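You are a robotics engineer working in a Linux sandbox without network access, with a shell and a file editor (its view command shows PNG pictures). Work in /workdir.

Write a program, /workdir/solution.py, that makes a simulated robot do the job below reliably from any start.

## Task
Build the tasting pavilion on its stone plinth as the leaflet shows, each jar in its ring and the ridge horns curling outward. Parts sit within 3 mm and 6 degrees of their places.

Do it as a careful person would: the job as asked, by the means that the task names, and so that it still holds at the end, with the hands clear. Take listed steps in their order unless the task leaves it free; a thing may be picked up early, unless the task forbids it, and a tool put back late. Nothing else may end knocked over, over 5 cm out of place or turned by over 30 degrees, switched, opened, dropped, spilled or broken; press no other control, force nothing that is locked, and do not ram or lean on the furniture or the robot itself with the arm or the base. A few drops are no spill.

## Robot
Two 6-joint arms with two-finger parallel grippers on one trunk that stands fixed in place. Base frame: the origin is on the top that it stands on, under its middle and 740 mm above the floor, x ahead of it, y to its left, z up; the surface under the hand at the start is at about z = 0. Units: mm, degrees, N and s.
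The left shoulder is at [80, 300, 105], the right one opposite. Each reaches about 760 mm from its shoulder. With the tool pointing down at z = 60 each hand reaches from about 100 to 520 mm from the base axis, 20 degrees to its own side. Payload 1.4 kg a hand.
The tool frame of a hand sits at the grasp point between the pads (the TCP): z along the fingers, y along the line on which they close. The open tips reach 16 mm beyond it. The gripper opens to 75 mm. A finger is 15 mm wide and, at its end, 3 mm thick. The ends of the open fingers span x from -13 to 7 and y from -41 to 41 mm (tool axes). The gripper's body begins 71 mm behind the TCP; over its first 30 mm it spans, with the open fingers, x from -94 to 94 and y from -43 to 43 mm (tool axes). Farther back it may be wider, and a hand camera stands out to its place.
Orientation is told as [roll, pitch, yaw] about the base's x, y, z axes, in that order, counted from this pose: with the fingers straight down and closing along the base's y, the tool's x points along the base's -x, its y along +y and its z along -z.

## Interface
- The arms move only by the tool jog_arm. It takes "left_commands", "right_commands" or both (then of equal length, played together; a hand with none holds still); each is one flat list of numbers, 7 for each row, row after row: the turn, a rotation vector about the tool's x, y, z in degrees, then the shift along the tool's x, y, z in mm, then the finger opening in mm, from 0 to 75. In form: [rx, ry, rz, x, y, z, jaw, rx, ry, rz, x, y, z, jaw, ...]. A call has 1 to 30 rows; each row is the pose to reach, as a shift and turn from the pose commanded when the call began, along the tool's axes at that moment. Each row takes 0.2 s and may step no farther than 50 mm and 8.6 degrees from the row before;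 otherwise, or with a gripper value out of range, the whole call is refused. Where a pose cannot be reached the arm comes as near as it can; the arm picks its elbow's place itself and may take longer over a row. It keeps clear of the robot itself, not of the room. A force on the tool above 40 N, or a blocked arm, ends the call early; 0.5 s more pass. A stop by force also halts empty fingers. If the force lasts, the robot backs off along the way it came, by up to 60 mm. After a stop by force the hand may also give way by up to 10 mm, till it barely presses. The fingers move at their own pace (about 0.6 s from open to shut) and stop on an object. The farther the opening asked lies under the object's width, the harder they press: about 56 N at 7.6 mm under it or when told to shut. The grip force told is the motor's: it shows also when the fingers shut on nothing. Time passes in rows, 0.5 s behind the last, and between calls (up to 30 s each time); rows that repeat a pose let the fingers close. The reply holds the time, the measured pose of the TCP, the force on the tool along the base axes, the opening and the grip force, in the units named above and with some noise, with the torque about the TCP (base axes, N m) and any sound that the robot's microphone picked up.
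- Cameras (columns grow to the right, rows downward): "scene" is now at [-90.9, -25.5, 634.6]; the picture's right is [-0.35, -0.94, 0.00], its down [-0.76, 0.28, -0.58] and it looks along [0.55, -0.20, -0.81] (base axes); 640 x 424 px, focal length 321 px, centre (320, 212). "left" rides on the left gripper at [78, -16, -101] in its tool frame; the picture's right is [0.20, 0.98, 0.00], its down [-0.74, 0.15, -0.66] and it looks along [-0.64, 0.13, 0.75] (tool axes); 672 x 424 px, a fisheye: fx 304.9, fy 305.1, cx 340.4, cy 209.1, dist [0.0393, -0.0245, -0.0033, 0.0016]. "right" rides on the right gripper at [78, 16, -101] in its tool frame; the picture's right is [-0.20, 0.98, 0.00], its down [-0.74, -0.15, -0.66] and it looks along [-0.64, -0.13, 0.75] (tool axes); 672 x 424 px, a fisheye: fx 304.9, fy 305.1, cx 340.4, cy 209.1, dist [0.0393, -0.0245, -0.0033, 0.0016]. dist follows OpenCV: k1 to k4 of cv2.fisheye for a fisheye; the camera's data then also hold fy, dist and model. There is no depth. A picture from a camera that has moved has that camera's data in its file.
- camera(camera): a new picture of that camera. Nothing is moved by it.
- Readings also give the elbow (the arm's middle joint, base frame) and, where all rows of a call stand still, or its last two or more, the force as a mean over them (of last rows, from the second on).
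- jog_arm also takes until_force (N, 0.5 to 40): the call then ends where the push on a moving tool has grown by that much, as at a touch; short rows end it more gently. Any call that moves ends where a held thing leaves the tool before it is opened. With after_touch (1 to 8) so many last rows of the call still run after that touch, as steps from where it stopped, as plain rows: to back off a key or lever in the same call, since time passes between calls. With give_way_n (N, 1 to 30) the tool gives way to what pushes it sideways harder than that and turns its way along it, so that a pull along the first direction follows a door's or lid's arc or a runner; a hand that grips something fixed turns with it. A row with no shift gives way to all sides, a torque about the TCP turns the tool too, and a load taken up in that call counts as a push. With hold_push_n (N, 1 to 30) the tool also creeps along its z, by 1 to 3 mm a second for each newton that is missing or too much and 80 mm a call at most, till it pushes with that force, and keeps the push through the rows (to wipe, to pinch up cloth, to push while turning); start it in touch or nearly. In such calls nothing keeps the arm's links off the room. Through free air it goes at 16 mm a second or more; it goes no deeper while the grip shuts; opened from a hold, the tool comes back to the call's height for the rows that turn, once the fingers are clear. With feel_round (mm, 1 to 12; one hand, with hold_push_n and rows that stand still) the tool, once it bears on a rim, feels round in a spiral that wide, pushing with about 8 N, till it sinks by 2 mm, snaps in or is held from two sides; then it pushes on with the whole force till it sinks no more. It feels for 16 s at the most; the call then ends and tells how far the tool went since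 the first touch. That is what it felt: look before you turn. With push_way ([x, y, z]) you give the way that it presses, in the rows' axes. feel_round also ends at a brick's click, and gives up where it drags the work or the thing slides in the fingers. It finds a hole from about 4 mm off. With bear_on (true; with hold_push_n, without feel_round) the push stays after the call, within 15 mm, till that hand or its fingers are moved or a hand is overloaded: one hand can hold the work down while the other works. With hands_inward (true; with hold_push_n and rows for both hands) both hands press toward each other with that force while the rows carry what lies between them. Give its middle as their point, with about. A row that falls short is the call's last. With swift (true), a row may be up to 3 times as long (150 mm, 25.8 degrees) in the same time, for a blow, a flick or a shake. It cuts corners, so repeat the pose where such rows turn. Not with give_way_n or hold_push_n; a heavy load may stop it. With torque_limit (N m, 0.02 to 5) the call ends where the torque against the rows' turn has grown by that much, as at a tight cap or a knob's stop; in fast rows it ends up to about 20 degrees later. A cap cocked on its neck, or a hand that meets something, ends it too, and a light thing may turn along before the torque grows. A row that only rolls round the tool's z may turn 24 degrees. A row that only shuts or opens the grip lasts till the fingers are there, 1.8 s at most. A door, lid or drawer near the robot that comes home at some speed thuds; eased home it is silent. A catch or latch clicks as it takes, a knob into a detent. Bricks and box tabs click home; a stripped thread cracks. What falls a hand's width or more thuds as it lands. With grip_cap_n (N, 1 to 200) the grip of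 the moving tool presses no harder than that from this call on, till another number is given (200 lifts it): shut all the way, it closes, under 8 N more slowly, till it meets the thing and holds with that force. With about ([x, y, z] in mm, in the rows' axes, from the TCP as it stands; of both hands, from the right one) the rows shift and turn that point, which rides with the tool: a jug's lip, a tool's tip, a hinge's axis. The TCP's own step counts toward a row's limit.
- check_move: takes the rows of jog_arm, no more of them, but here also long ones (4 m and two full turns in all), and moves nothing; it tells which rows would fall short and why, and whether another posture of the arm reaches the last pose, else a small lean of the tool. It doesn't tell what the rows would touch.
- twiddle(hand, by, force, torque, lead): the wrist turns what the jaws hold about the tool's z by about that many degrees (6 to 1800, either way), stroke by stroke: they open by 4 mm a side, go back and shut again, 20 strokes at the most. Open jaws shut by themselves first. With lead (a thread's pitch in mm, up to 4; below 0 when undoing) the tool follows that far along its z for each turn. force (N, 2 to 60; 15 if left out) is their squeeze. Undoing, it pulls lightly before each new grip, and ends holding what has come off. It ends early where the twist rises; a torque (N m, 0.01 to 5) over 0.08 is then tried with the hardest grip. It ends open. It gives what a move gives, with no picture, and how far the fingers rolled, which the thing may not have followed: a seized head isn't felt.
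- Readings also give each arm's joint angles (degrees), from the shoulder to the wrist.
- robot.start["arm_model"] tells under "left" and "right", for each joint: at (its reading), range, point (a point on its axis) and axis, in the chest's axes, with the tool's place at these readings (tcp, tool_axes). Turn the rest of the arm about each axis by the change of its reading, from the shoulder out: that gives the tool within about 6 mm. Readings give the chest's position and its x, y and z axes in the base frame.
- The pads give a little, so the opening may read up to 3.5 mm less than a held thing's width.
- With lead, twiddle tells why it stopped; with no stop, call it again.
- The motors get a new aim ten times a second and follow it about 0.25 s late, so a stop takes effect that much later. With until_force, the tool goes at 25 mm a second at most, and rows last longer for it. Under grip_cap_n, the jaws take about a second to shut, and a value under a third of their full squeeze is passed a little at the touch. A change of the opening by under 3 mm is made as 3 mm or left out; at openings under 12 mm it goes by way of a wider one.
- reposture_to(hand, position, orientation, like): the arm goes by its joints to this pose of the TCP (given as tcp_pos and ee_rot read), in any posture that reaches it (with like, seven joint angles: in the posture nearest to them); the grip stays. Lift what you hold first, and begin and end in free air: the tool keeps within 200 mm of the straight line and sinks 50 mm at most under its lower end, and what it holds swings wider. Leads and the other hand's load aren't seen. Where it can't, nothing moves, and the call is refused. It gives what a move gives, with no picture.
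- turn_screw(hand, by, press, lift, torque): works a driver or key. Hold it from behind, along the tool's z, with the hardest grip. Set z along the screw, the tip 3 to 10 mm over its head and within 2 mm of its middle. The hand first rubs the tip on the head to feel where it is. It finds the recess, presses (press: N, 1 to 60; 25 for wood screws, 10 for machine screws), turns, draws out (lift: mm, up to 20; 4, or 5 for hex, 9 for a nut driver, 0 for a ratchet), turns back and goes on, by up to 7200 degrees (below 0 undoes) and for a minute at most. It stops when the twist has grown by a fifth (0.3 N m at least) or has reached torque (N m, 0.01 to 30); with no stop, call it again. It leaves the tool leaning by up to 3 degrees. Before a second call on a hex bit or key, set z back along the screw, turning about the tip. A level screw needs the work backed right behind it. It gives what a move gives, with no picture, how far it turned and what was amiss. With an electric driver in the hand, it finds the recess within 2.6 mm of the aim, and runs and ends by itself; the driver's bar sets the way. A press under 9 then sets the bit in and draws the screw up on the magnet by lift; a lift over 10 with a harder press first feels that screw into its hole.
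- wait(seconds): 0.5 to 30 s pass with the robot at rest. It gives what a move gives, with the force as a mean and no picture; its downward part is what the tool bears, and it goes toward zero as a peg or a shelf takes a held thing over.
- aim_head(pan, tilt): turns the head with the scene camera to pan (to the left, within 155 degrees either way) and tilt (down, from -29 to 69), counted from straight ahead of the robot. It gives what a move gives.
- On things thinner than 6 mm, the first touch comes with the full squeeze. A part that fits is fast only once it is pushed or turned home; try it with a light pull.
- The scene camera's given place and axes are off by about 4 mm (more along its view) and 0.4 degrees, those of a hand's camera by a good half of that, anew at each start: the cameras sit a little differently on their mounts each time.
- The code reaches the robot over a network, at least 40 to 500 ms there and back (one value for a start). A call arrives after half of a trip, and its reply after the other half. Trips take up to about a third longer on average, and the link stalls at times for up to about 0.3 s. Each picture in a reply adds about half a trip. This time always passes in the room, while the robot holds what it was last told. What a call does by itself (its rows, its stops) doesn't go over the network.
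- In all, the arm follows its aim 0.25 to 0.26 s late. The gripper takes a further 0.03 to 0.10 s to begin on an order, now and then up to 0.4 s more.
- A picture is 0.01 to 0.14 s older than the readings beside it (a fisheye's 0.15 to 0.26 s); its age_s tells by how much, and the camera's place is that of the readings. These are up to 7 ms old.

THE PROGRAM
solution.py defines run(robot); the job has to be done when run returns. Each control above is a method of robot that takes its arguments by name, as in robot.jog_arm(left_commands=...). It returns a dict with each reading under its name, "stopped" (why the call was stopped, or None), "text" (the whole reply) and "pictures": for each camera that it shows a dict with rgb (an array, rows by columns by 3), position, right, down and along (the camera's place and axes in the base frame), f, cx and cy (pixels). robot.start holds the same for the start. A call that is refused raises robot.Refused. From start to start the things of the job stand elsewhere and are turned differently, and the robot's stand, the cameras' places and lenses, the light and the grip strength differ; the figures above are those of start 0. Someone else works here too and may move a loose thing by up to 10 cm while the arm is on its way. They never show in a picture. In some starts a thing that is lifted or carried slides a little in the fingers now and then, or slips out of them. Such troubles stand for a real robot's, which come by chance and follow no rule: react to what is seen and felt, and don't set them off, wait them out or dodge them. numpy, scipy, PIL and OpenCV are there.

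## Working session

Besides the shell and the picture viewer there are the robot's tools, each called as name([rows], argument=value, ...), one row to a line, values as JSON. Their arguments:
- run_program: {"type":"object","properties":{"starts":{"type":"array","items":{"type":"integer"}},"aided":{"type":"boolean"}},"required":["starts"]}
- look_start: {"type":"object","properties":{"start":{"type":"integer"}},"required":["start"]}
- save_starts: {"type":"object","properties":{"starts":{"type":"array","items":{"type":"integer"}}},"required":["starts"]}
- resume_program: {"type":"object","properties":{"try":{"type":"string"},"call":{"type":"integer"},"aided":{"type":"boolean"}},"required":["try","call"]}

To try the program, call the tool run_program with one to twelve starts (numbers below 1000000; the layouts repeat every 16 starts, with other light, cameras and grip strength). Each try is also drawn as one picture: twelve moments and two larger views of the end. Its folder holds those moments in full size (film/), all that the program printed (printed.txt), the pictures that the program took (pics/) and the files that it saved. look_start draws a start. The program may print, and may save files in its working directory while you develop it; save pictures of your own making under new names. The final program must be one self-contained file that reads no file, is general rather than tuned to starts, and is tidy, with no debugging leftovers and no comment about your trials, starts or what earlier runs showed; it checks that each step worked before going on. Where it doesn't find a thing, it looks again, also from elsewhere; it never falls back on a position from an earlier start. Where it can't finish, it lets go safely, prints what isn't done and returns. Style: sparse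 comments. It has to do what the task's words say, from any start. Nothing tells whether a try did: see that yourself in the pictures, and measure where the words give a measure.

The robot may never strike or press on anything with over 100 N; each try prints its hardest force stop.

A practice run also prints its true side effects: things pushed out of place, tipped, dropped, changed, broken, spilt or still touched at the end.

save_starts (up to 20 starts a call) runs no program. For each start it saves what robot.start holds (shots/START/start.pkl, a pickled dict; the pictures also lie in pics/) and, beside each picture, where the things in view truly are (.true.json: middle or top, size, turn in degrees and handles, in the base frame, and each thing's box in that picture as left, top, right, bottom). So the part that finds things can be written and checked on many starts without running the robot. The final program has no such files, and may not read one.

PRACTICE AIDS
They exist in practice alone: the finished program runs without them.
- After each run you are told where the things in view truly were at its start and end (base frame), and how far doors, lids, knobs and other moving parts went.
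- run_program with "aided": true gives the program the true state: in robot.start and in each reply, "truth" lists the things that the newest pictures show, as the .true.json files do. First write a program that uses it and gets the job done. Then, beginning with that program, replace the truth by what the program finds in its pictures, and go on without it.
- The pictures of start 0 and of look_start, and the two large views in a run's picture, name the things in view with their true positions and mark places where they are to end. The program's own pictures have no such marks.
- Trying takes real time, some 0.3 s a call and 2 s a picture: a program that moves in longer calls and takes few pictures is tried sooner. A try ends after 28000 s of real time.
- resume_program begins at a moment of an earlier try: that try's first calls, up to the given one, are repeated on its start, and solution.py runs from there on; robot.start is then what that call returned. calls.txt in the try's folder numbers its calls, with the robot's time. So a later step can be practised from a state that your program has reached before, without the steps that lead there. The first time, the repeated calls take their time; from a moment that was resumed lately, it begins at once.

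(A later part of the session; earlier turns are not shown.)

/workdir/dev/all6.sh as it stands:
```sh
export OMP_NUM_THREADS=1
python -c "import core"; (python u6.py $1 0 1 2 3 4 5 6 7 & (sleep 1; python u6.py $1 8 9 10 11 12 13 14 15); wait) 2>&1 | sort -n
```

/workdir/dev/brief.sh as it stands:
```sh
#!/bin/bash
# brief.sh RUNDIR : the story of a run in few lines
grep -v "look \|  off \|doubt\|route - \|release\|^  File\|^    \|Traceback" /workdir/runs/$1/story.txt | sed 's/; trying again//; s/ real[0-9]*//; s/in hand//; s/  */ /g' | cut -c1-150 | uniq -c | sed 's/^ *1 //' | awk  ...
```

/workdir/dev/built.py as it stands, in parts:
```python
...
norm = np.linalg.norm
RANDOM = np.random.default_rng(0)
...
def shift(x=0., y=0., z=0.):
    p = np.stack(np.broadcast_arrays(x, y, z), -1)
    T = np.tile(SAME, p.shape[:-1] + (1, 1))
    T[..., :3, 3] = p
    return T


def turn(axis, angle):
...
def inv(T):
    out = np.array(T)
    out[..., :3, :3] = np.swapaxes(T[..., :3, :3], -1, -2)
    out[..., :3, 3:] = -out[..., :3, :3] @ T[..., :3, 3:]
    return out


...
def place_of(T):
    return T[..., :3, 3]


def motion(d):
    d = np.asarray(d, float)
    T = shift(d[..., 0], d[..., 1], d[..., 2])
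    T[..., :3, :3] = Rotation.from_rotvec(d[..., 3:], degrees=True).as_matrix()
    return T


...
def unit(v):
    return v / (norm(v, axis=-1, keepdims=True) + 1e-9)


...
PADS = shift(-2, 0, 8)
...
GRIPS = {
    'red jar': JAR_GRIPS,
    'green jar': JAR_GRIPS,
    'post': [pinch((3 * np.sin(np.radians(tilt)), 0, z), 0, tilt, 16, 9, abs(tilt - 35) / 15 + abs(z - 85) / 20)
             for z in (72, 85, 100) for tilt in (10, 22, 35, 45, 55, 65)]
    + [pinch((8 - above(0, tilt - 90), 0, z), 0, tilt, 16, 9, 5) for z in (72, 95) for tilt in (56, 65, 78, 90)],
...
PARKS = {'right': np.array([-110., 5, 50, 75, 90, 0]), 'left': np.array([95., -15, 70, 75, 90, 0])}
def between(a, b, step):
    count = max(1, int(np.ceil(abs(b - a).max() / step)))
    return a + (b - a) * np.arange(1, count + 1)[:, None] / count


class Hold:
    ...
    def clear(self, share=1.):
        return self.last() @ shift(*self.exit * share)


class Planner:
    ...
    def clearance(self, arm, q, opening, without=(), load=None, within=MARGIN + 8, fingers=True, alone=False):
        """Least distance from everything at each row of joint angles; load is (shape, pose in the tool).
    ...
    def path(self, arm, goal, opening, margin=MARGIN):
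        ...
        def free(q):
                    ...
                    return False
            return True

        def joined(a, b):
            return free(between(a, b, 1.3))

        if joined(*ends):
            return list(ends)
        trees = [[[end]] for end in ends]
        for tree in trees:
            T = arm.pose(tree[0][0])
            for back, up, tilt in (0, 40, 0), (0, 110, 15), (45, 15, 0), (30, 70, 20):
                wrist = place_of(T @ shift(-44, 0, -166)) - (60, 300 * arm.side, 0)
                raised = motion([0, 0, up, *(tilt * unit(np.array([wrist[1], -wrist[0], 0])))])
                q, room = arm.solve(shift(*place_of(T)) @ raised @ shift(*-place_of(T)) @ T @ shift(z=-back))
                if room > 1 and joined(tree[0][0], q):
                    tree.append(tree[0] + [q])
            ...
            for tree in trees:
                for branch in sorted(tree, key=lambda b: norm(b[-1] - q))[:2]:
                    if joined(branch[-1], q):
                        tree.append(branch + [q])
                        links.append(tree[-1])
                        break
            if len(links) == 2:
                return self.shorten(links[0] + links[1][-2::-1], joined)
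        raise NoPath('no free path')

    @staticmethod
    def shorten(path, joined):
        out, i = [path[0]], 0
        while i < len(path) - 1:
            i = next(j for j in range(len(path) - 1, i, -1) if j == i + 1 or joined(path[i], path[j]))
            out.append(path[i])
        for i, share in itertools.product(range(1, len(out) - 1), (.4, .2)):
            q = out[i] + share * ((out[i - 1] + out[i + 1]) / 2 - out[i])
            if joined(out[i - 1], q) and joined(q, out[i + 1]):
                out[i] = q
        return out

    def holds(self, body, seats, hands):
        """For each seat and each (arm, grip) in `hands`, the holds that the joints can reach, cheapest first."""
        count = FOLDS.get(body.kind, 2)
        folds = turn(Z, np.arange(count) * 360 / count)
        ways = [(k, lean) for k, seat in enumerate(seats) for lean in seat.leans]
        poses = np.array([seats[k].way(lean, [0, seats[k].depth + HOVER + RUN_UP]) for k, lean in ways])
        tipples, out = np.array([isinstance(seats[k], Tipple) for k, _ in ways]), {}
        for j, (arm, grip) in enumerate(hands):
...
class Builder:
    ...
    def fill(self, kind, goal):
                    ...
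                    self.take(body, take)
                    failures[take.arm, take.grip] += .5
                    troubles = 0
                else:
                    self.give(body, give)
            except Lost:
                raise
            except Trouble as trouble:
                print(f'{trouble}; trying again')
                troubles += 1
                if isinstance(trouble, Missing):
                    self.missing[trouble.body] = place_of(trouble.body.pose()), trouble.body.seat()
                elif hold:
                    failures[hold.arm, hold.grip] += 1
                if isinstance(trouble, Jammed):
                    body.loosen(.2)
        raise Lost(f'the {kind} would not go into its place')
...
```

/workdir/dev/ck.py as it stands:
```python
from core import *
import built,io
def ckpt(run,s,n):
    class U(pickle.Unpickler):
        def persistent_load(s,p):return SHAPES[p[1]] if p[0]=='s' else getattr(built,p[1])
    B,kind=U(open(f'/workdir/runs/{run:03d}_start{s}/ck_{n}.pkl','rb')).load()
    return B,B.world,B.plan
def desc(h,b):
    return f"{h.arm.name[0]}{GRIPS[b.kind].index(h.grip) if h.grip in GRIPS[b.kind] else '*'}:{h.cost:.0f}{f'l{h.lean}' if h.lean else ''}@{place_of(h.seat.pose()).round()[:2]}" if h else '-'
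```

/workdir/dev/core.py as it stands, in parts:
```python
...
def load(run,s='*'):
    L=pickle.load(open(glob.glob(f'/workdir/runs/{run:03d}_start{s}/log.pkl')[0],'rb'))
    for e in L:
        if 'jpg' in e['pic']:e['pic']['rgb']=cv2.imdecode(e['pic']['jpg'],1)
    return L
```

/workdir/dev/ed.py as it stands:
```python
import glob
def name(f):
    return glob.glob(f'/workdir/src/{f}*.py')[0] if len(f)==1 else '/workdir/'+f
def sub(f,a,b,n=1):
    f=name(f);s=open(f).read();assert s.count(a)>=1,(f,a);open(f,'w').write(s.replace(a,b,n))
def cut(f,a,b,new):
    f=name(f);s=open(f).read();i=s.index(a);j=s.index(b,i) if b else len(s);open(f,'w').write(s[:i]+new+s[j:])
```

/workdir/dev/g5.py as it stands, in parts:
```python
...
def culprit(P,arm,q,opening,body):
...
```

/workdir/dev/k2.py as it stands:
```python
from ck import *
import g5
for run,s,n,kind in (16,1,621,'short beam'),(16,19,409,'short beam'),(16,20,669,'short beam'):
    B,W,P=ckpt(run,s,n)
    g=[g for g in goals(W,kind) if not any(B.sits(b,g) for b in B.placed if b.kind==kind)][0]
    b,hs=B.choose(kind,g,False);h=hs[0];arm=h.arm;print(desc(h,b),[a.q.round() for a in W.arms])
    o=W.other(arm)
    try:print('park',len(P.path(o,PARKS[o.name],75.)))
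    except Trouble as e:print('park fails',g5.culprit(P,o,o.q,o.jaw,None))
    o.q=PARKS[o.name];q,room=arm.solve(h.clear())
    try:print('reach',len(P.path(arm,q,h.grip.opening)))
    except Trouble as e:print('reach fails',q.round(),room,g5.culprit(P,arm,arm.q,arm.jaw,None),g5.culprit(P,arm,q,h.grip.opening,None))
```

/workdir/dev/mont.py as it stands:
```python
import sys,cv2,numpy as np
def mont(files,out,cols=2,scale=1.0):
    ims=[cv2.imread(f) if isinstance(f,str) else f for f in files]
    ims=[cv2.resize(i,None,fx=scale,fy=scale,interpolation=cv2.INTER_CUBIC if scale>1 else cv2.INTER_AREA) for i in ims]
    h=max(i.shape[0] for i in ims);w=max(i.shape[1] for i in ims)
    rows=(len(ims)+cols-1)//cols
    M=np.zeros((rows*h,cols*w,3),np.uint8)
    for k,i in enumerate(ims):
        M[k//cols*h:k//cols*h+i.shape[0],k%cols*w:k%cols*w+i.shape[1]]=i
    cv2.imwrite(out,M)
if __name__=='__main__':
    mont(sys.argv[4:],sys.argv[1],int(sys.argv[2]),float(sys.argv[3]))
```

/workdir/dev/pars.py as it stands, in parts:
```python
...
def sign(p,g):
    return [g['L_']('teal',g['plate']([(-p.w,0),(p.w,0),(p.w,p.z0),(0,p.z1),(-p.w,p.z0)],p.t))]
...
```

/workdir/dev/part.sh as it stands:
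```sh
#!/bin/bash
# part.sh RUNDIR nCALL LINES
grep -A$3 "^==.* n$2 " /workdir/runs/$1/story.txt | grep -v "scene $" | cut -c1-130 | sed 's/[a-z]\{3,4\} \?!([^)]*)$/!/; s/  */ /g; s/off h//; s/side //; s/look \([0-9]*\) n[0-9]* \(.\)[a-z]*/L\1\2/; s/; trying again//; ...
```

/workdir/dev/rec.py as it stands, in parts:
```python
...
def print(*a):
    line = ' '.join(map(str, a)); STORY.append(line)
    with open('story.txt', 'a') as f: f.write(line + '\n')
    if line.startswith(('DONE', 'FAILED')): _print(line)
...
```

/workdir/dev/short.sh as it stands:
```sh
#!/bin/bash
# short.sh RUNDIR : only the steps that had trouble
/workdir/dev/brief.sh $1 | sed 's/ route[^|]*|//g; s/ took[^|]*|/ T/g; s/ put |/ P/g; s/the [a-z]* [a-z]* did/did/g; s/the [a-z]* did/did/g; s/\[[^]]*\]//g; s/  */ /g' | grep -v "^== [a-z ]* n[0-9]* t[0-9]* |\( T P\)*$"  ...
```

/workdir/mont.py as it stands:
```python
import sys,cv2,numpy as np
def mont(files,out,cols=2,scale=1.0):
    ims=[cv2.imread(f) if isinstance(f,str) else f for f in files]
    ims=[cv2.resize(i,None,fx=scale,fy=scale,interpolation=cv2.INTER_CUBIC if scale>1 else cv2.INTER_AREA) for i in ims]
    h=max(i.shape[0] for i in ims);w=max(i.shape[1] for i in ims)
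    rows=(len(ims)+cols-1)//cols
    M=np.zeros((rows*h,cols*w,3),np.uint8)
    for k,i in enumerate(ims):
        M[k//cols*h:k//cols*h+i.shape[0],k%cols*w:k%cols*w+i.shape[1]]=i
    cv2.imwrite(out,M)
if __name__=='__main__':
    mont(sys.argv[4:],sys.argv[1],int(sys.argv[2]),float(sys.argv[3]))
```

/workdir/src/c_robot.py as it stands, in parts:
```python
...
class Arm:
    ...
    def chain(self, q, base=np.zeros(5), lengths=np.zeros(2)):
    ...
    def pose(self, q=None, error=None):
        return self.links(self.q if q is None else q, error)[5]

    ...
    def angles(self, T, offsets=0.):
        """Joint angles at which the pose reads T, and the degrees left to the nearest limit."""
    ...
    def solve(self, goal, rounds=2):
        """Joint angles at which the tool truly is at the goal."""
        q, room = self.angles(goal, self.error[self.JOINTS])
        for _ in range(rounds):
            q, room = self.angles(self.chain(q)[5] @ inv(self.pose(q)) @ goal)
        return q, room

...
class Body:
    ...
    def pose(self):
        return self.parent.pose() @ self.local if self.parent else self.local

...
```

```bash
cd /workdir/dev; cat core.py | head -30; cat u6.py; cat > k3.py <<'E'
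from ck import *
import g5,time
for run,s,n,kind in (16,1,621,'short beam'),(16,19,409,'short beam'),(16,20,669,'short beam'):
    B,W,P=ckpt(run,s,n)
    for arm in W.arms:
        if abs(arm.q-PARKS[arm.name]).max()<4: continue
        print(s,arm.name,arm.q.round(),place_of(arm.pose()).round(),arm.pose()[:3,2].round(2),'room',arm.angles(arm.chain(arm.q)[5])[1],'clear',g5.culprit(P,arm,arm.q,arm.jaw,None))
        T=arm.pose()
        for back, up, tilt in (0, 40, 0), (0, 110, 15), (45, 15, 0), (30, 70, 20):
            wrist = place_of(T @ shift(-44, 0, -166)) - (60, 300 * arm.side, 0)
            raised = motion([0, 0, up, *(tilt * unit(np.array([wrist[1], -wrist[0], 0])))])
            q, room = arm.solve(shift(*place_of(T)) @ raised @ shift(*-place_of(T)) @ T @ shift(z=-back))
            print('   ',back,up,tilt,q.round(),room.round(1),P.clearance(arm,between(arm.q,q,3),arm.jaw).round()[:12])
E
python k3.py
```

```text
import glob,pickle,json,time,sys
src=''.join(open(f).read() for f in sorted(glob.glob('/workdir/src/[a-z]_*.py')))
open('/workdir/dev/built.py','w').write(src)
from built import *
from mont import mont
np.set_printoptions(precision=2,suppress=True,linewidth=190)
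def campose(p):
    T=shift(*p['position']);T[:3,:3]=Rotation.from_matrix(np.array([p['right'],p['down'],p['along']]).T).as_matrix();return T
def readpose(r,h):
    T=shift(*r[h+'_tcp_pos']);T[:3,:3]=Rotation.from_euler('xyz',r[h+'_ee_rot'],degrees=True).as_matrix();return T@DOWN
NAMES={'teak post':'post','jam tasting jar':'red jar','choco tasting jar':'green jar','ridge horn':'horn','tasting sign':'sign','stone plinth':'plinth','parts holder':'rack'}
def truth(s):
    d={}
    for f in glob.glob(f'/workdir/shots/{s}/pics/*.true.json'):
        for t in json.load(open(f))['things']:d[(NAMES.get(t['name'],t['name']),tuple(t['centre']))]=t
    o=[(k,shift(*c[:2],t['foot_top_z'][0])@turn(Z,t['yaw']+90)@shift(y=6*(k=='horn'))) for (k,c),t in sorted(d.items())]
    P=[T for k,T in o if k=='post'];T=P[0].copy();T[:3,3]=np.mean([place_of(p) for p in P],0)
    return o+[('rack',T@shift(-25,0,-10))]
def overlay(view,items,scale=2,box=None,balls=False):
    im=cv2.resize(np.ascontiguousarray(view.rgb[...,::-1]).astype(np.uint8),None,fx=scale,fy=scale,interpolation=cv2.INTER_CUBIC)
    for k,(sh,T) in enumerate(items):
        i=view.visible(sh,T,view.blockers+items[:k]+items[k+1:])[0]
        for p in view.project(carry(T,sh.edge[i])):
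            x,y=np.round((p+.5)*scale-.5).astype(int);im[y:y+1+(scale>3),x:x+1+(scale>3)]=[(0,255,0),(255,0,255),(255,255,0),(0,255,255)][k%4]
    if balls:
        for c,r in zip(*view.balls):
            u=view.project(c[None])[0];d=norm(c-place_of(view.pose))
            if view.shows(u):cv2.circle(im,tuple(int(v) for v in u*scale),int(r/d*view.focal[0]*scale),(0,0,255),1)
    if view.fisheye:im=im[::-1,::-1]
    if box:im=im[box[1]*scale:box[3]*scale,box[0]*scale:box[2]*scale]
from core import *
class R:pass
LEAF={0:(651,0,2),1:(655,-25,0),2:(655,60,0),3:(600,-20,0),4:(648,75,-4),5:(666,72,0),6:(617,168,0),7:(663,-30,-2),8:(648,-54,1),9:(600,45,2),10:(660,69,0),11:(485,132,-2),12:(660,60,0),13:(657,-45,0),14:(609,117,0),15:(660,60,0)}
def setup(s):
    r=R();r.start=pickle.load(open(f'../shots/{s}/start.pkl','rb'));W=World(r);used=[]
    for k,T in truth(s):
        b=[b for b in W.all(k) if b not in used][0];used.append(b)
        if not b.parent:b.put(None,T,ON_TABLE)
    if s in(6,11):W.plinth.put(None,shift(307,-200) if s==6 else shift(257,-250),ON_TABLE)
    W.leaflet.put(None,shift(*LEAF[s][:2])@turn(Z,LEAF[s][2]),ON_TABLE)
    W.table[:]=(GRID[...,1]<300)&(GRID[...,1]>-720)&(GRID[...,0]<680)
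    for a in W.arms:a.q=PARKS[a.name]
    return W
def desc(h,b):
    return f'{h.arm.name[0]}{GRIPS[b.kind].index(h.grip)}:{h.cost:.0f}'+((f'/{amount(h.seat.local)[5]:.0f}' if h.seat.parent else '@'+','.join(f'{v:.0f}' for v in h.seat.local[:2,3])) if b.kind=='horn' else '')+(f'l{h.lean}' if h.lean else '')
KINDS=('red jar','green jar','post','long beam','short beam','wide roof','steep roof','horn','sign')
if __name__=='__main__':
  for s in map(int,sys.argv[2:]):
    W=setup(s);P=Planner(W);out=[];t0=time.time()
    for kind in KINDS:
        todo=W.all(kind);G=goals(W,kind)
        for b,g in zip(todo,G):
            t=time.time()
            try:
              if sys.argv[1]=='all' or kind.split()[0] in sys.argv[1]:
                legs=P.route(b,[g]);out.append(f'{kind}: '+' '.join(desc(h,b) for h in legs)+f' ({time.time()-t:.0f}s)'*(time.time()-t>2))
            except Trouble as e:out.append(f'{kind}: FAIL')
            b.put(g.parent,g.local,IN_SEAT)
    print(s,round(time.time()-t0),'; '.join(out),flush=True)
1 right [  1. -14. 109.  83.  81. -86.] [ 277. -310.  153.] [ 0.01  0.17 -0.99] room 5.135501064235186 clear 8.6(handF-longbeam)
    0 40 0 [  1. -12.  98.  92.  81. -86.] -3.7 [ 8. 10. 18. 23.]
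    0 110 15 [  2. -18.  87.  94.  81. -86.] -6.2 [ 5. 11. 18. 24. 24. 24. 24. 24.]
    45 15 0 [ -1. -11.  93.  96.  81. -88.] -8.4 [ 8. 10. 16. 21. 24. 24.]
    30 70 20 [ -0. -26.  96.  88.  81. -88.] -0.3 [ 8. 17. 24. 24. 24.]
19 right [  5. -22. 114.  88.  73. -88.] [ 220. -276.  153.] [-0.    0.27 -0.96] room 0.3927560586502352 clear 7.2(handF-longbeam)
    0 40 0 [  5. -19. 103.  96.  73. -88.] -8.1 [ 7. 11. 20. 24.]
    0 110 15 [  4. -25.  90. 100.  72. -89.] -12.0 [ 4. 14. 24. 24. 24. 24. 24. 24. 24.]
    45 15 0 [  1. -18.  98. 101.  73. -92.] -13.1 [ 6. 10. 19. 24. 24. 24.]
    30 70 20 [ -1. -32.  98.  96.  70. -94.] -7.9 [ 6. 21. 24. 24. 24. 24.]
20 right [  0.  -8. 107.  86.  62. -89.] [ 273. -260.  150.] [-0.01  0.47 -0.88] room 2.1371686612816774 clear 7.7(handF-longbeam)
    0 40 0 [  0.  -7.  96.  95.  62. -89.] -6.9 [ 7.  7. 16. 24.]
    0 110 15 [  1. -14.  86.  97.  62. -89.] -8.9 [ 4. 17. 24. 24. 24. 24. 24.]
    45 15 0 [ -5.  -5.  91. 101.  62. -95.] -12.8 [ 7.  6. 14. 23. 24. 24.]
    30 70 20 [ -4. -21.  96.  92.  61. -95.] -3.8 [ 5. 22. 24. 24. 24.]
```

```bash
cd /workdir/dev; cat > e4.py <<'E'
from ed import *
cut('f',"        trees = [[[end]] for end in ends]","        raise NoPath",'''        trees = [[[end]] + [[end, q] for q in self.escapes(arm, end) if joined(end, q)] for end in ends]
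        for a, b in itertools.product(*trees):
            if joined(a[-1], b[-1]):
                return self.shorten(a + b[::-1], joined)
        for attempt in range(900):
            if attempt % 3:
                q = ends[0] + (ends[1] - ends[0]) * RANDOM.random()
                q = q + RANDOM.normal((0, -10, -6, 0, 0, 0), min(8 + attempt / 9, 22))
                q = q.clip((-999, -45, 35, -99, 35, -999), (999, 99, 999, 99, 145, 999))
            else:
                tree = min(trees, key=len)
                q = tree[RANDOM.integers(len(tree))][-1] + RANDOM.normal((0, -4, -4, 0, 0, 0), (3, 5, 5, 8, 6, 8))
            q = q.clip(*(arm.limits + (4, -4)).T)
            if not free(q[None]):
                continue
            links = []
            for tree in trees:
                for branch in sorted(tree, key=lambda b: norm(b[-1] - q))[:2]:
                    if joined(branch[-1], q):
                        tree.append(branch + [q])
                        links.append(tree[-1])
                        break
            if len(links) == 2:
                return self.shorten(links[0] + links[1][-2::-1], joined)
''')
sub('f','''    @staticmethod
    def shorten(''','''    @staticmethod
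    def escapes(arm, q):
        """Postures that draw the hand up and back from where it is."""
        T = arm.pose(q)
        wrist = place_of(T @ shift(-44, 0, -166)) - (60, 300 * arm.side, 0)
        across, at = unit(np.array([wrist[1], -wrist[0], 0])), shift(*place_of(T))
        poses = [at @ motion([0, 0, up, *tilt * across]) @ inv(at) @ T @ shift(z=-back)
                 for back, up, tilt in ((0, 40, 0), (0, 110, 15), (45, 15, 0), (30, 70, 20))]
        return arm.solve(np.array(poses))[0].clip(*(arm.limits + (4, -4)).T)

    @staticmethod
    def shorten(''')
E
python e4.py; time python k2.py
```

```text
r13:3@[417. 212.] [array([  1., -14., 109.,  83.,  81., -86.]), array([ 94., -16.,  72.,  74.,  89.,  -0.])]
park 2
reach 4
r18:1@[377. -47.] [array([  5., -22., 114.,  88.,  73., -88.]), array([ 95., -15.,  69.,  75.,  90.,  -0.])]
park 2
reach 4
r19:2@[455.  36.] [array([  0.,  -8., 107.,  86.,  62., -89.]), array([ 95., -15.,  70.,  75.,  90.,   0.])]
park 2
reach 4
real	0m24.848s
user	0m24.514s
sys	0m0.096s
```

```bash
cd /workdir; for s in 1 18 19 20 27; do echo "--- $s"; dev/brief.sh 016_start$s | grep "^== horn" | sed 's/took horn \([0-9.]*\) \[[^]]*\]/T\1/g' | cut -c1-1500; done
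```

```text
--- 1
== horn n806 t1681 | route l5:-0@[192. -11.] l5:5l45@[ 145. -216.] r27:3@[ 145. -216.] r27:4@[ 323. -225.] | T7.2 | put | route l6:1@[213. -61.] l6:2@[192. -11.] l1:1@[192. -11.] l1:1@[213. -62.] r17:5@[213. -62.] r17:6@[ 323. -225.] | T6.8 | put | route l26:7@[321. 70.] l26:9@[ 324. -224.] | T9.7 | put |
== horn n886 t1836 |     30 no way to bring the horn |FAILED <run_path>.Lost: the horn would not go into its place |
--- 18
== horn n637 t1246 | route r1:1@[222. 42.] r1:5l45@[ 193. -468.] r23:4@[ 193. -468.] r23:4@[ 321. -219.] | T7.1 | put | route l5:0@[222. 41.] l5:5l45@[123. 1.] r23:4@[123. 1.] r23:4@[ 321. -219.] | T7.1 | put | route r23:6@[119. -50.] r23:4@[ 321. -219.] |no free path | route r23:8@[119. -50.] r23:6@[ 321. -219.] |no free path | route r23:10@[119. -50.] r23:8@[ 321. -219.] |no free path | route r23:12@[119. -50.] r23:10@[ 321. -219.] |no free path | route r23:14@[119. -50.] r23:12@[ 321. -219.] |no free path | route r0:4@[223. -13.] r0:6l45@[ 155. -432.] r22:5@[ 155. -432.] r22:5@[ 321. -219.] | T7.1 | put | route r2:1@[222. 42.] r2:6l45@[ 229. -425.] r22:5@[ 229. -425.] r22:5@[ 321. -219.] | T7.4 |      2 the horn slid in the fingers | put | route l4:2@[221. 43.] l4:6l45@[123. 41.] r22:5@[123. 41.] r22:5@[ 325. -219.] |no free path | route l5:1@[221. 43.] l5:6l45@[ 139. -177.] r22:5@[ 139. -177.] r22:5@[ 324. -219.] | T7.1 |the horn did not go in | put | route r5:1@[222. -11.] r5:5l45@[ 379. -577.] r22:5@[ 379. -577.] r22:5@[ 322. -219.] | T7.1 | put | route r4:1@[221. 44.] r4:6l45@[ 125. -528.] r22:5@[ 125. -528.] r22:5@[ 322. -219.] | T7.4 |the horn did not go in | put | route r6:2@[220. 44.] r6:5l45@[ 379. -577.] r22:5@[ 379. -577.] r22:5@[ 322. -219.] | T7.1 | put | route r5:2@[221. 44.] r5:5l45@[ 464. -537.] r22:5@[ 464. -537.]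 r22:5@[ 322. -219.] | T7.1 |      3 the horn slid in the fingers |FAILED <run_path>.Lost: the horn would not go into its place |
--- 19
== horn n551 t1134 | route l5:0@[168. -50.] l5:5l45@[313. -52.] r27:4@[313. -52.] r27:9@[ 268. -268.] | T7.0 | put | route l6:1@[ 185. -102.] l6:6l45@[275. 72.] r27:5@[275. 72.] r27:10@[ 268. -268.] | T7.0 | put | route l27:7@[279. 70.] l27:3@[295. 96.] r27:4@[295. 96.] r27:8@[ 269. -268.] | T9.8 | put | route r27:4@[246. 71.] r27:9@[ 269. -268.] | T10.1 |the horn slid in the fingers | put |
== horn n668 t1362 |     30 no way to bring the horn |FAILED <run_path>.Lost: the horn would not go into its place |
--- 20
== horn n863 t1724 | route r1:0@[209. -26.] r1:1@[209. -26.] r18:7@[209. -26.] r18:5@[ 321. -227.] | T7.1 |      4 the horn slid in the fingers | put | route r0:1@[209. -26.] r0:1@[209. -26.] r18:7@[209. -26.] r18:5@[ 321. -227.] | T7.1 | put | route r18:6@[208. -24.] r18:5@[ 322. -226.] | T10.5 | put |
== horn n1008 t2000 | route r11:6@[208. -80.] r11:4@[ 321. -274.] | T11.2 |      9 the horn slid in the fingers | put | route r12:9@[207. -82.] r12:4@[ 321. -275.] | T11.2 | put |
--- 27
== horn n699 t1498 | route l5:0@[208. 42.] l5:1@[209. 42.] r11:5@[209. 42.] r11:4@[ 276. -270.] | T7.0 | put | route r11:5@[209. 42.] r11:4@[ 276. -270.] |no free path | route r12:5@[209. 42.] r12:4@[ 276. -270.] | T10.8 |      2 the horn slid in the fingers | put |
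== horn n796 t1732 | route l5:0@[207. -13.] l5:1@[208. 42.] l15:5@[208. 42.] l15:7l6@[ 276. -222.] | T7.0 | put | route l15:4@[207. 42.] l15:7l6@[ 276. -222.] | T10.8 |      2 the horn slid in the fingers |      2 the horn did not go in | put | route l16:8@[207. 40.] l16:6l3@[ 276. -222.] | T10.5 | put | route l15:5@[208. 38.] l15:8l6@[ 276. -222.] | T10.2 |the horn did not go in |the horn slid in the fingers |out of reach | put | route l15:6@[206. 38.] l15:9l6@[ 276. -222.] | T10.2 |      4 the horn slid in the fingers | put | route l15:7@[205. 37.] l15:10l6@[ 276. -222.] | T10.2 | put | route l15:9@[206. 35.] l15:11l6@[ 276. -222.] | T10.8 |      2 the horn slid in the fingers | put | route l15:10@[204. 37.] l15:12l6@[ 276. -222.] | T10.0 |the horn slid in the fingers |out of reach |FAILED <run_path>.Lost: the horn would not go into its place |
```

```bash
cd /workdir/dev; time bash all6.sh horn
```

```text
0 1 horn: r12:6/0 r12:4/0; horn: r1:0/0 r1:1/-90 r16:4/-90 r16:6/180
1 2 horn: l6:1/0 l6:6@327,-12l45 r23:4@327,-12 r23:4/0; horn: l5:-0/0 l5:5@145,-216l45 r27:3@145,-216 r27:4/180
2 2 horn: l6:1/0 l6:6@127,-12l45 r22:5@127,-12 r22:5/0; horn: l5:0/0 l5:1/90 l15:5/90 l15:4/180
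3 3 horn: l6:1/0 l6:8@348,-95l45 r21:8@348,-95 r21:11/0; horn: l5:-0/0 l5:6@275,152l45 r24:7@275,152 r24:9/180
4 1 horn: r11:6/0 r11:4/0; horn: r1:0/0 r1:1/-90 r18:7/-90 r18:5/180
5 2 horn: r1:0/0 r1:1/90 r13:5/90 r13:4/0; horn: r1:0/0 r1:1/90 l15:5/90 l15:4/180
6 2 horn: l6:1/0 l6:6@125,-48l45 r23:4@125,-48 r23:4/0; horn: l5:-0/0 l5:1/90 l15:4/90 l15:4/180
7 1 horn: r11:5/0 r11:4/0; horn: r1:0/0 r1:1/-90 r17:4/-90 r17:4/180
8 2 horn: r1:0/0 r1:6@189,-385l45 r23:3@189,-385 r23:4/0; horn: l0:3/0 l0:1/180 l16:4/180 l16:4/180
9 2 horn: r1:0/0 r1:5@273,-468l45 r20:7@273,-468 r20:8/0; horn: r1:0/0 r1:1/90 l15:5/90 l15:4/180
10 1 horn: r12:4/0 r12:3/0; horn: l5:0/0 l5:0/90 l15:5/90 l15:4/180
11 3 horn: r0:2/0 r0:6@155,-432l45 r22:5@155,-432 r22:8/0 (2s); horn: l5:0/0 l5:1/90 l15:5/90 l15:7/180l6
12 2 horn: l5:0/0 l5:5@285,-8l45 r23:3@285,-8 r23:4/0; horn: l5:0/0 l5:1/90 l15:5/90 l15:4/180
13 1 horn: r11:5/0 r11:4/0; horn: r1:0/0 r1:1/-90 r16:4/-90 r16:6/180
14 3 horn: l5:0/0 l5:1/90 r5:1/90 r5:5@379,-617l45 r21:7@379,-617 r21:8/0 (3s); horn: l5:0/0 l5:1/90 l15:5/90 l15:4/180
15 1 horn: r10:4/0 r10:4/0; horn: l5:1/0 l5:0/90 r5:1/90 r5:1/180 l16:4/180 l16:4/180
real	0m18.454s
user	0m31.235s
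sys	0m0.249s
```

```bash
cd /workdir; ls v | head -50; ls start0/pics; ls runs/016_start20 | head -30; ls runs/016_start20/film
```

```text
a.png
b.png
left.png
right.png
000_left.json
000_left.png
000_right.json
000_right.png
000_scene.json
000_scene.png
calls.txt
ck_1008.pkl
ck_107.pkl
ck_1151.pkl
ck_348.pkl
ck_40.pkl
ck_507.pkl
ck_556.pkl
ck_589.pkl
ck_624.pkl
ck_669.pkl
ck_707.pkl
ck_76.pkl
ck_777.pkl
ck_814.pkl
ck_863.pkl
film
film.png
log.pkl
pics
printed.txt
solution.py
story.txt
00_0s.png
01_429s.png
02_976s.png
03_1345s.png
04_1565s.png
05_1686s.png
06_1813s.png
07_2001s.png
08_2106s.png
09_2207s.png
10_2274s.png
11_2354s.png
```

View /workdir/start0/pics/000_scene.png

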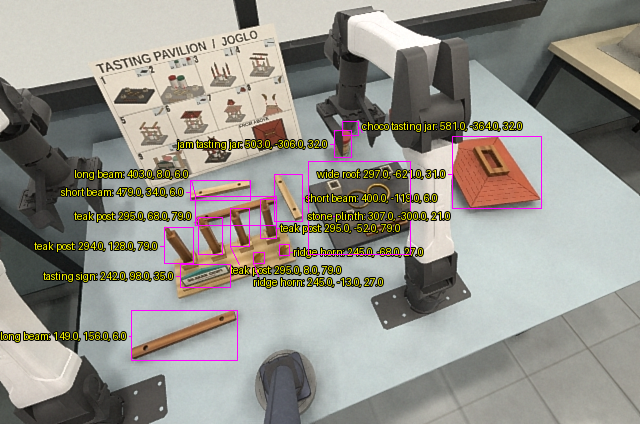

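```bash
cd /workdir; grep -A400 "^== horn n637" runs/016_start18/story.txt | grep -v "look \|  off " | cut -c1-120 | sed 's/  */ /g; s/; trying again//' | head -70
```

```text
== horn n637 t1246 real1280
 route r1:1@[222. 42.] r1:5l45@[ 193. -468.] r23:4@[ 193. -468.] r23:4@[ 321. -219.]
 took horn 7.1 in hand [ 0.39 -0.21 -0.14 0.37 -0.59 0.49]
 route - r*:1@[224. 42.] r13:6@[224. 42.] r13:4@[ 321. -219.]
 release [0.72 0.09] [1.0, 1.7, 3.5]
 put horn [-0.49 -0.84 -0.03 1.13 -0.17 -1.44]
 route l5:0@[222. 41.] l5:5l45@[123. 1.] r23:4@[123. 1.] r23:4@[ 321. -219.]
 took horn 7.1 in hand [-0.6 0.05 -0.47 -0.66 0.34 -0.64]
 route - l*:5l45@[125. -48.] r23:4@[125. -48.] r23:4@[ 321. -219.]
 release [0.4 0.24] [-0.2, 0.7, 1.5]
 put horn [ 0. 2.03 -5.66 11.73 0. -0. ]
 route r23:6@[119. -50.] r23:4@[ 321. -219.]
no free path
 route r23:8@[119. -50.] r23:6@[ 321. -219.]
no free path
 route r23:10@[119. -50.] r23:8@[ 321. -219.]
no free path
 route r23:12@[119. -50.] r23:10@[ 321. -219.]
no free path
 route r23:14@[119. -50.] r23:12@[ 321. -219.]
no free path
 route r0:4@[223. -13.] r0:6l45@[ 155. -432.] r22:5@[ 155. -432.] r22:5@[ 321. -219.]
 took horn 7.1 in hand [-0.48 -0.29 -0.12 0.26 -0.99 0.13]
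 route - r*:0@[222. 42.] r13:6@[222. 42.] r13:4@[ 321. -219.]
 release [ 0.25 -0.15] [-1.6, -3.6, 1.8]
 put horn [-0.21 -0.48 -0.01 1.29 -0.14 -0.66]
 route r2:1@[222. 42.] r2:6l45@[ 229. -425.] r22:5@[ 229. -425.] r22:5@[ 321. -219.]
 took horn 7.4 in hand [-0.43 -0.02 0.25 0.11 -1.06 0.17]
 route - r*:0@[222. 42.] r13:6@[222. 42.] r13:4@[ 321. -219.]
the horn slid in the fingers
 route - r*:2@[221. 42.] r13:6@[221. 42.] r13:4@[ 321. -219.]
the horn slid in the fingers
 route - r*:4@[221. 42.] r13:6@[221. 42.] r13:4@[ 321. -219.]
 release [0.84 0.07] [0.1, 0.4, 1.6]
 put horn [ 0.44 0.18 -0. 1.48 -0.28 1.51]
 route l4:2@[221. 43.] l4:6l45@[123. 41.] r22:5@[123. 41.] r22:5@[ 325. -219.]
no free path
 route l5:1@[221. 43.] l5:6l45@[ 139. -177.] r22:5@[ 139. -177.] r22:5@[ 324. -219.]
 took horn 7.1 in hand [ 0.23 0.18 -0.3 -0.23 -1.4 -0.03]
 route - l*:9l45@[ 144. -137.] r22:5@[ 144. -137.] r22:5@[ 324. -219.]
the horn did not go in
 route - l*:3@[221. -11.] r5:1@[221. -11.] r5:5l45@[ 464. -497.] r22:5@[ 464. -497.] r22:5@[ 323. -219.]
 release [ 0.56 -0.16] [0.0, -2.9, 1.7]
 put horn [ 0.29 -0.57 0.1 0.47 -0.8 0.51]
 route r5:1@[222. -11.] r5:5l45@[ 379. -577.] r22:5@[ 379. -577.] r22:5@[ 322. -219.]
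 took horn 7.1 in hand [-0.17 0.06 -0. 0.04 0.54 -0.61]
 route - r*:1@[221. 44.] r10:6@[221. 44.] r10:4@[ 322. -219.]
 release [0.87 0.63] [-0.2, -1.0, 0.8]
 put horn [ 0.14 -0.26 0.08 0.17 0.63 -0.41]
 route r4:1@[221. 44.] r4:6l45@[ 125. -528.] r22:5@[ 125. -528.] r22:5@[ 322. -219.]
 took horn 7.4 in hand [ 0.48 0.1 -0.54 0.24 0.1 0.11]
 route - r*:1@[220. 44.] r10:6@[220. 44.] r10:4@[ 322. -219.]
the horn did not go in
 route - r*:3@[220. 44.] r10:6@[220. 44.] r10:4@[ 322. -218.]
 release [0.11 0.52] [1.0, 4.8, 1.6]
 put horn [-0.39 -0.37 0.06 0.31 0.68 -0.39]
 route r6:2@[220. 44.] r6:5l45@[ 379. -577.] r22:5@[ 379. -577.] r22:5@[ 322. -219.]
 took horn 7.1 in hand [-1.5 -0.18 -0.93 0.2 -0.42 0.42]
 route - r*:1@[221. 44.] r10:6@[221. 44.] r10:4@[ 322. -219.]
 release [1.01 0.08] [0.4, 1.0, 2.9]
 put horn [ 0.22 -0.15 0.06 -0.01 0.39 -0.61]
 route r5:2@[221. 44.] r5:5l45@[ 464. -537.] r22:5@[ 464. -537.] r22:5@[ 322. -219.]
 took horn 7.1 in hand [-1.23 -0.17 -0.61 0.36 -1.28 0.45]
 route - r*:1@[220. 44.] r10:6@[220. 44.] r10:4@[ 322. -219.]
the horn slid in the fingers
 route - r*:3@[220. 44.] r10:6@[220. 44.] r10:4@[ 322. -219.]
the horn slid in the fingers
 route - r*:4@[220. 44.] r10:6@[220. 44.] r10:4@[ 322. -219.]
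the horn slid in the fingers
FAILED <run_path>.Lost: the horn would not go into its place
```

```bash
cd /workdir; dev/part.sh 016_start27 796 130
```

```text
== horn n796 t1732 real1776| route l5:0@[207. -13.] l5:1@[208. 42.] l15:5@[208. 42.] l15:7l6@[ 276. -222.]| L287l rack(399,.68,1.00,.9) horn(44,.73,.85,1.1)| L288l rack(437,.65,.99,1.6) horn(48,.71,.89,1.8)| L289l rack(488,.66,.99,1.3) horn(51,.69,.80,2.0)| .0: .59 up -.32| .0: 2.11 up 16.93| .0: 2.59 up 3.87| L290l horn(37,.65,.68,1.3)| took horn 7.0 in hand [ .89 -.06 .05 -.56 -.55 .17]| route - l*:1@[207. 42.] l15:5@[207. 42.] l15:7l6@[ 276. -222.]| L291l rack(458,.66,.99,.9) horn(39,.65,.63,.5)| L292l rack(870,.69,.99,1.1) horn(39,.58,.82,.7)| L293s rack(244,.76,.96,1.0) !| L294l rack(846,.69,.99,1.7) horn(39,.59,.85,1.6) !| L295r rack(376,.67,.93,1.9) horn(21,.66,.86,.5)| 15.0: 2.17 up 18.31| 15.0: 2.51 up 17.49| 15.0: .70 up 14.78| 15.0: .05 up 14.98| 4.0: 1.01 up 4.86| .0: .77 up .20| .0: .77 up .20| L296l rack(831,.66,.99,.5) horn(28,.68,.91,1.2)| .0: .36 up .30| .0: .36 up .30| release [.36 .3 ] [.5, -.2, 3.5]| L297l horn(48,.72,.90,2.2)| put horn [-.04 -.34 .06 .5 -.56 1.45]| route l15:4@[207. 42.] l15:7l6@[ 276. -222.]| L299l rack(861,.68,.96,.3) horn(51,.73,.88,1.2)| L300l rack(505,.66,.99,2.6) horn(41,.69,.74,1.1) !| L301l rack(423,.64,.99,1.2) horn(44,.60,.65,1.7) !| .0: 1.23 up .28| .0: 1.10 up 2.69| L302l horn(51,.69,.84,3.0)| took horn 1.8 in hand [-.38 1.3 -.17 5.65 -.37 -3.25]| route - l*:1@[204. 41.] l15:5@[204. 41.] l15:8l6@[ 276. -222.]| L303l rack(528,.66,.98,1.6) horn(50,.71,.86,.8)| L304l rack(776,.69,.99,1.0) horn(50,.75,.48,.8)| L305s rack(179,.78,.95,1.4) !| L306l rack(760,.68,.99,2.5) horn(50,.74,.46,.3) !| L307r rack(806,.63,.93,2.2) horn(39,.70,.68,.7)| .0: 3.09 up 19.06|the horn slid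 in the fingers| route - l*:4@[205. 42.] l15:5@[205. 42.] l15:8l6@[ 276. -222.]| L308l rack(753,.67,.99,2.3) horn(51,.71,.48,2.8) !|the horn slid in the fingers| route - l*:5@[205. 42.] l15:5@[205. 42.] l15:8l6@[ 276. -222.]| L309l rack(761,.68,.99,1.0) horn(51,.72,.48,.8)| L310l rack(757,.66,.98,2.1) horn(51,.71,.41,.7) !| L311s rack(177,.78,.95,.9) !| L312l rack(759,.67,.98,.3) horn(50,.71,.45,.4) !| L313r rack(326,.63,.90,2.1) horn(28,.66,.68,.7)| 15.0: .48 up 2.06| 4.0: 4.60 up 9.50| .0: 4.60 up 9.50| .0: 1.57 up 16.05| .0: 1.16 up 29.19|the horn did not go in| route - l*:7@[206. 42.] l15:5@[206. 42.] l15:8l6@[ 276. -221.]| L314l rack(789,.68,.96,1.2) horn(51,.73,.47,1.0) !| L315l rack(802,.69,.98,2.7) horn(51,.72,.43,.6) !| L316s rack(178,.78,.96,1.3) !| L317l rack(742,.67,.99,.9) horn(50,.70,.48,.3) !| L318r rack(553,.64,.92,.9) horn(42,.58,.72,1.2)| 15.0: 1.01 up 14.74| 15.0: 1.33 up 16.87| 15.0: 1.25 up 15.03| 15.0: .52 up 14.93| 15.0: 1.40 up 15.43| 15.0: .83 up 14.73| 4.0: 2.94 up 8.02| .0: 2.94 up 8.02| .0: 1.01 up 17.22|the horn did not go in| route - l*:9@[207. 4.]| L319l rack(744,.66,.97,3.6) horn(51,.70,.46,.7) !| L320l rack(779,.67,.98,1.2) horn(51,.70,.42,.8) !| L321s rack(185,.77,.96,1.9) !| L322l rack(766,.67,.98,1.1) horn(51,.71,.47,.3) !| L323r rack(357,.66,.79,1.2) horn(29,.59,.79,1.2)| 15.0: 2.35 up 18.77| 15.0: 1.20 up 16.10| 15.0: .53 up 15.03| 15.0: .35 up 15.43| 4.0: .08 up 5.00| .0: .92 up .33| .0: .92 up .33| L324l rack(692,.67,.97,1.0) horn(42,.72,.63,1.1) !| .0: .45 up .34| .0: .45 up .34| release [.45 .34] [.1, .7, 1.6]| L325l horn(42,.70,.72,1.1) !| put horn [-.32 -.65 .04 .16 -.04 -.78]| route l16:8@[207. 4.] l16:6l3@[ 276. -222.]| L327l rack(696,.69,.98,1.4) horn(42,.69,.72,.5) !| L328l rack(654,.68,.99,1.9) horn(40,.68,.71,.8) !| L329l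 rack(646,.63,.98,1.5) horn(42,.64,.63,.9) !| .0: .30 up .82| .0: 1.04 up 19.67| L330l horn(50,.71,.48,3.3)| took horn 1.5 in hand [ .23 1.26 .24 4.59 -.22 -3.73]| route - l*:17@[207. 39.] l15:6@[207. 39.] l15:8l6@[ 276. -222.]| L331l rack(464,.68,.99,3.4) horn(50,.68,.39,1.1)| L332l rack(529,.67,.99,1.8) horn(50,.69,.84,.6)| L333s rack(281,.77,.96,1.7) horn(10,.68,.98,1.6)| L334l rack(522,.66,.99,2.1) horn(50,.69,.86,.5)| L335r rack(641,.68,.92,1.4) horn(40,.66,.75,.8) !| 15.0: 1.48 up 17.87| 15.0: 1.26 up 14.45| 15.0: 1.79 up 15.44| 15.0: 1.46 up 14.48| 15.0: .80 up 16.02| 15.0: .62 up 14.86| 4.0: .67 up 5.34| .0: .16 up .10| .0: .16 up .10| L336l rack(382,.66,.99,1.1) horn(40,.65,.80,1.6)| .0: .35 up .43| .0: .35 up .43| release [.35 .43] [.0, -.2, 1.8]| L337l horn(42,.64,.72,1.9) !| put horn [-.33 -.38 .12 .21 -.33 .64]| route l15:5@[208. 38.] l15:8l6@[ 276. -222.]| L339l rack(464,.67,.98,.7) horn(40,.65,.61,.7) !| L340l rack(502,.66,.98,.7) horn(42,.63,.79,.8) !|
```

```bash
cd /workdir/dev; cat > k4.py <<'E'
from core import *
for f in sorted(glob.glob('/workdir/runs/01[3-9]_start*/log.pkl')+glob.glob('/workdir/runs/0[2-9]?_start*/log.pkl')):
    if len(sys.argv)>1 and not any(a in f for a in sys.argv[1:]): continue
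    L=pickle.load(open(f,'rb'));seq=[];prev=None
    def flush():
        if seq and seq[0][2]>8.5:
            print(f.split('/')[3][:11],f'L{seq[0][0]}-{seq[-1][0]} {seq[0][4][0]} jaw {seq[0][2]:.1f}-{seq[-1][2]:.1f} cant',' '.join(f'{s[1]}{s[3][0]:.0f}' for s in seq[:14]),'| yaw,tilt,pad',seq[-1][3][1:].round(1))
        seq.clear()
    for i,e in enumerate(L):
        st=e.get('post',e['pre']);h=[b for b in st['bodies'] if b[0]=='horn' and b[2] in('left','right')]
        if not h: flush();continue
        G=inv(h[0][3])@PADS;y=G[:3,1]*np.sign(G[1,1]);cant=np.degrees(np.arctan2(y[2],y[1]))
        U=turn(X,-cant)@G
        seq.append((i,e['cam'][0],st['jaw'][h[0][2]=='left'],np.r_[cant,np.degrees(np.arcsin(y[0])),np.degrees(np.arctan2(U[0,2],-U[2,2])),place_of(U)],h[0][2]))
    flush()
E
python k4.py; python - <<'E'
from core import *
for i,g in enumerate(GRIPS['horn'][8:],8):
    U=turn(X,-40)@g.pose@PADS;print(i,round(np.degrees(np.arctan2(U[0,2],-U[2,2]))),place_of(U).round(1),end='; ')
E
```

```text
014_start0 L165-171 r jaw 10.1-9.9 cant r35 r35 r35 s35 r35 l35 r35 | yaw,tilt,pad [ -3.5 -43.5  -4.3   9.6  29.7]
014_start0 L177-182 r jaw 9.4-9.4 cant r37 r37 r37 s37 r37 r37 | yaw,tilt,pad [-3.8 54.5 -0.1 11.2 31.2]
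014_start0 L187-192 r jaw 10.3-10.3 cant r36 r35 r35 s35 r35 r35 | yaw,tilt,pad [ 0.8 87.9 -6.2 10.3 27.2]
016_start1 L294-299 l jaw 9.7-9.7 cant l36 l36 l36 s36 l36 l36 | yaw,tilt,pad [ -0.4 -74.4   4.7  10.3  29.5]
016_start19 L218-220 l jaw 9.8-9.8 cant l36 l36 l36 | yaw,tilt,pad [ -1.  -88.5   4.4  10.7  27.9]
016_start19 L226-237 r jaw 10.1-10.1 cant r36 r36 r36 s36 r36 l35 r35 r35 s35 r35 l35 r35 | yaw,tilt,pad [ -0.8 -90.7   3.6  10.1  28.6]
016_start20 L364-370 r jaw 10.5-10.2 cant r35 r35 r35 s35 r34 l35 r35 | yaw,tilt,pad [ -1.3 -55.8  -1.6   9.5  29.7]
016_start20 L377-416 r jaw 11.2-10.5 cant r32 r32 r32 s32 r32 l31 r32 r32 r32 s32 r32 l25 r31 r32 | yaw,tilt,pad [-2.4 48.4  0.   9.5 29.3]
016_start20 L422-428 r jaw 11.2-10.9 cant r33 r33 r33 s33 r33 l33 r32 | yaw,tilt,pad [ 4.2 52.4  2.2  9.  29.6]
016_start27 L267-283 r jaw 10.8-10.5 cant r34 r33 r33 s33 r33 l35 r34 r33 s33 r33 l33 r33 r33 s33 | yaw,tilt,pad [-3.3 53.2  0.3  9.5 29.3]
016_start27 L302-324 l jaw 10.8-10.5 cant l34 l33 l33 s33 l33 r36 l33 l33 l33 s33 l33 r33 l33 l33 | yaw,tilt,pad [  1.6 -35.3  -3.3   9.3  28.9]
016_start27 L330-336 l jaw 10.5-10.5 cant l34 l34 l34 s34 l34 r36 l34 | yaw,tilt,pad [  0.7 -42.3  -2.3   9.4  29.5]
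016_start27 L342-359 l jaw 10.2-10.2 cant l35 l35 l35 s35 l34 r35 l34 l34 s34 l34 r37 l34 l34 l34 | yaw,tilt,pad [  1.8 -36.9  -3.4   9.9  29.7]
016_start27 L365-383 l jaw 10.2-10.0 cant l35 l35 l35 s35 l35 r36 l34 l34 l34 s34 l34 r38 l35 l35 | yaw,tilt,pad [  1.6 -34.8  -3.3   9.9  29.7]
016_start27 L389-395 l jaw 10.2-10.2 cant l35 l35 l34 s34 l34 r34 l34 | yaw,tilt,pad [  2.8 -34.1  -5.4   9.9  28.6]
016_start27 L401-413 l jaw 10.8-10.5 cant l33 l33 l33 s33 l33 r35 l33 l33 l33 s33 l33 r34 l34 | yaw,tilt,pad [  2.1 -35.9  -3.4   9.6  28.7]
016_start27 L419-425 l jaw 10.0-10.0 cant l36 l35 l35 s35 l35 r39 l36 | yaw,tilt,pad [  1.3 -39.3  -4.7  10.5  30. ]
8 25 [ 5.7 11.  26.8]; 9 35 [ 4.1 11.  27.5]; 10 42 [ 2.9 11.  27.8]; 11 48 [ 1.9 11.  28. ]; 12 54 [ 0.8 11.  28. ]; 13 62 [-0.5 11.  27.9]; 14 -25 [-5.7 11.  26.8]; 15 -35 [-4.1 11.  27.5]; 16 -42 [-2.9 11.  27.8]; 17 -48 [-1.9 11.  28. ]; 18 -54 [-0.8 11.  28. ]; 19 -62 [ 0.5 11.  27.9]; 20 62 [-6.4 11.  27.9]; 21 68 [-6.2 11.  27.7]; 22 76 [-5.8 11.  27.2]; 23 90 [-4.8 11.  26. ]; 24 -62 [ 6.4 11.  27.9]; 25 -68 [ 6.2 11.  27.7]; 26 -76 [ 5.8 11.  27.2]; 27 -90 [ 4.8 11.  26. ]; 
```

```bash
cd /workdir; dev/short.sh 016_start20 700; grep -n "side [0-9][0-9]\." runs/016_start20/story.txt | head; grep -h NOTE runs/01[56]_*/story.txt | cut -c1-220 | sed 's/NOTE [0-9]*//' | sed 's/[0-9.]\+/N/g' | sort | uniq -c | sort -rn | head
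```

```text
== post n107 t224 | Tthe post slid in the fingers | 3 did not go in | P Tthe arm fell short | 2 the post slid in the fingers | 2 did not go in | P Tdid not go in | P
== post n348 t705 | T 3 did not go in |the post slid in the fingers | P Tdid not go in | 2 the post slid in the fingers | P
== post n507 t1010 | Tdid not go in | P
== long beam n624 t1236 |no free path |the long beam is not where it was | find long beam | T P
== short beam n669 t1344 |no free path |no free path | T P
== short beam n707 t1434 |the short beam is not where it was | find short beam | Tdid not go in | P T P
== steep roof n814 t1634 | T 2 the steep roof slid in the fingers | P
== horn n863 t1724 | T 4 the horn slid in the fingers | P T P T P
== horn n1008 t2000 | T 9 the horn slid in the fingers | P T P
== sign n1151 t2273 | T PDONE 1191 2354.0 2572.729507446289 |
20:      off h0.0: side 17.83 up -0.20
21:      off h0.0: side 18.05 up 19.17
50:      off h0.0: side 12.22 up 0.03
51:      off h0.0: side 12.17 up 20.38
77:      off h0.0: side 17.30 up -0.43
78:      off h0.0: side 17.00 up 28.62
151:      off h0.0: side 17.28 up -0.70
152:      off h0.0: side 18.57 up 28.70
166:      off h0.0: side 22.05 up 11.92
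168:      off h0.0: side 22.84 up 12.17
      1     jog_arm None ["right hand out of reach, approached as far as the arm can: row N (row N: the arm can't take that pose from this posture; short by N mm and N degrees)", "right joints allow a turn about the 
```

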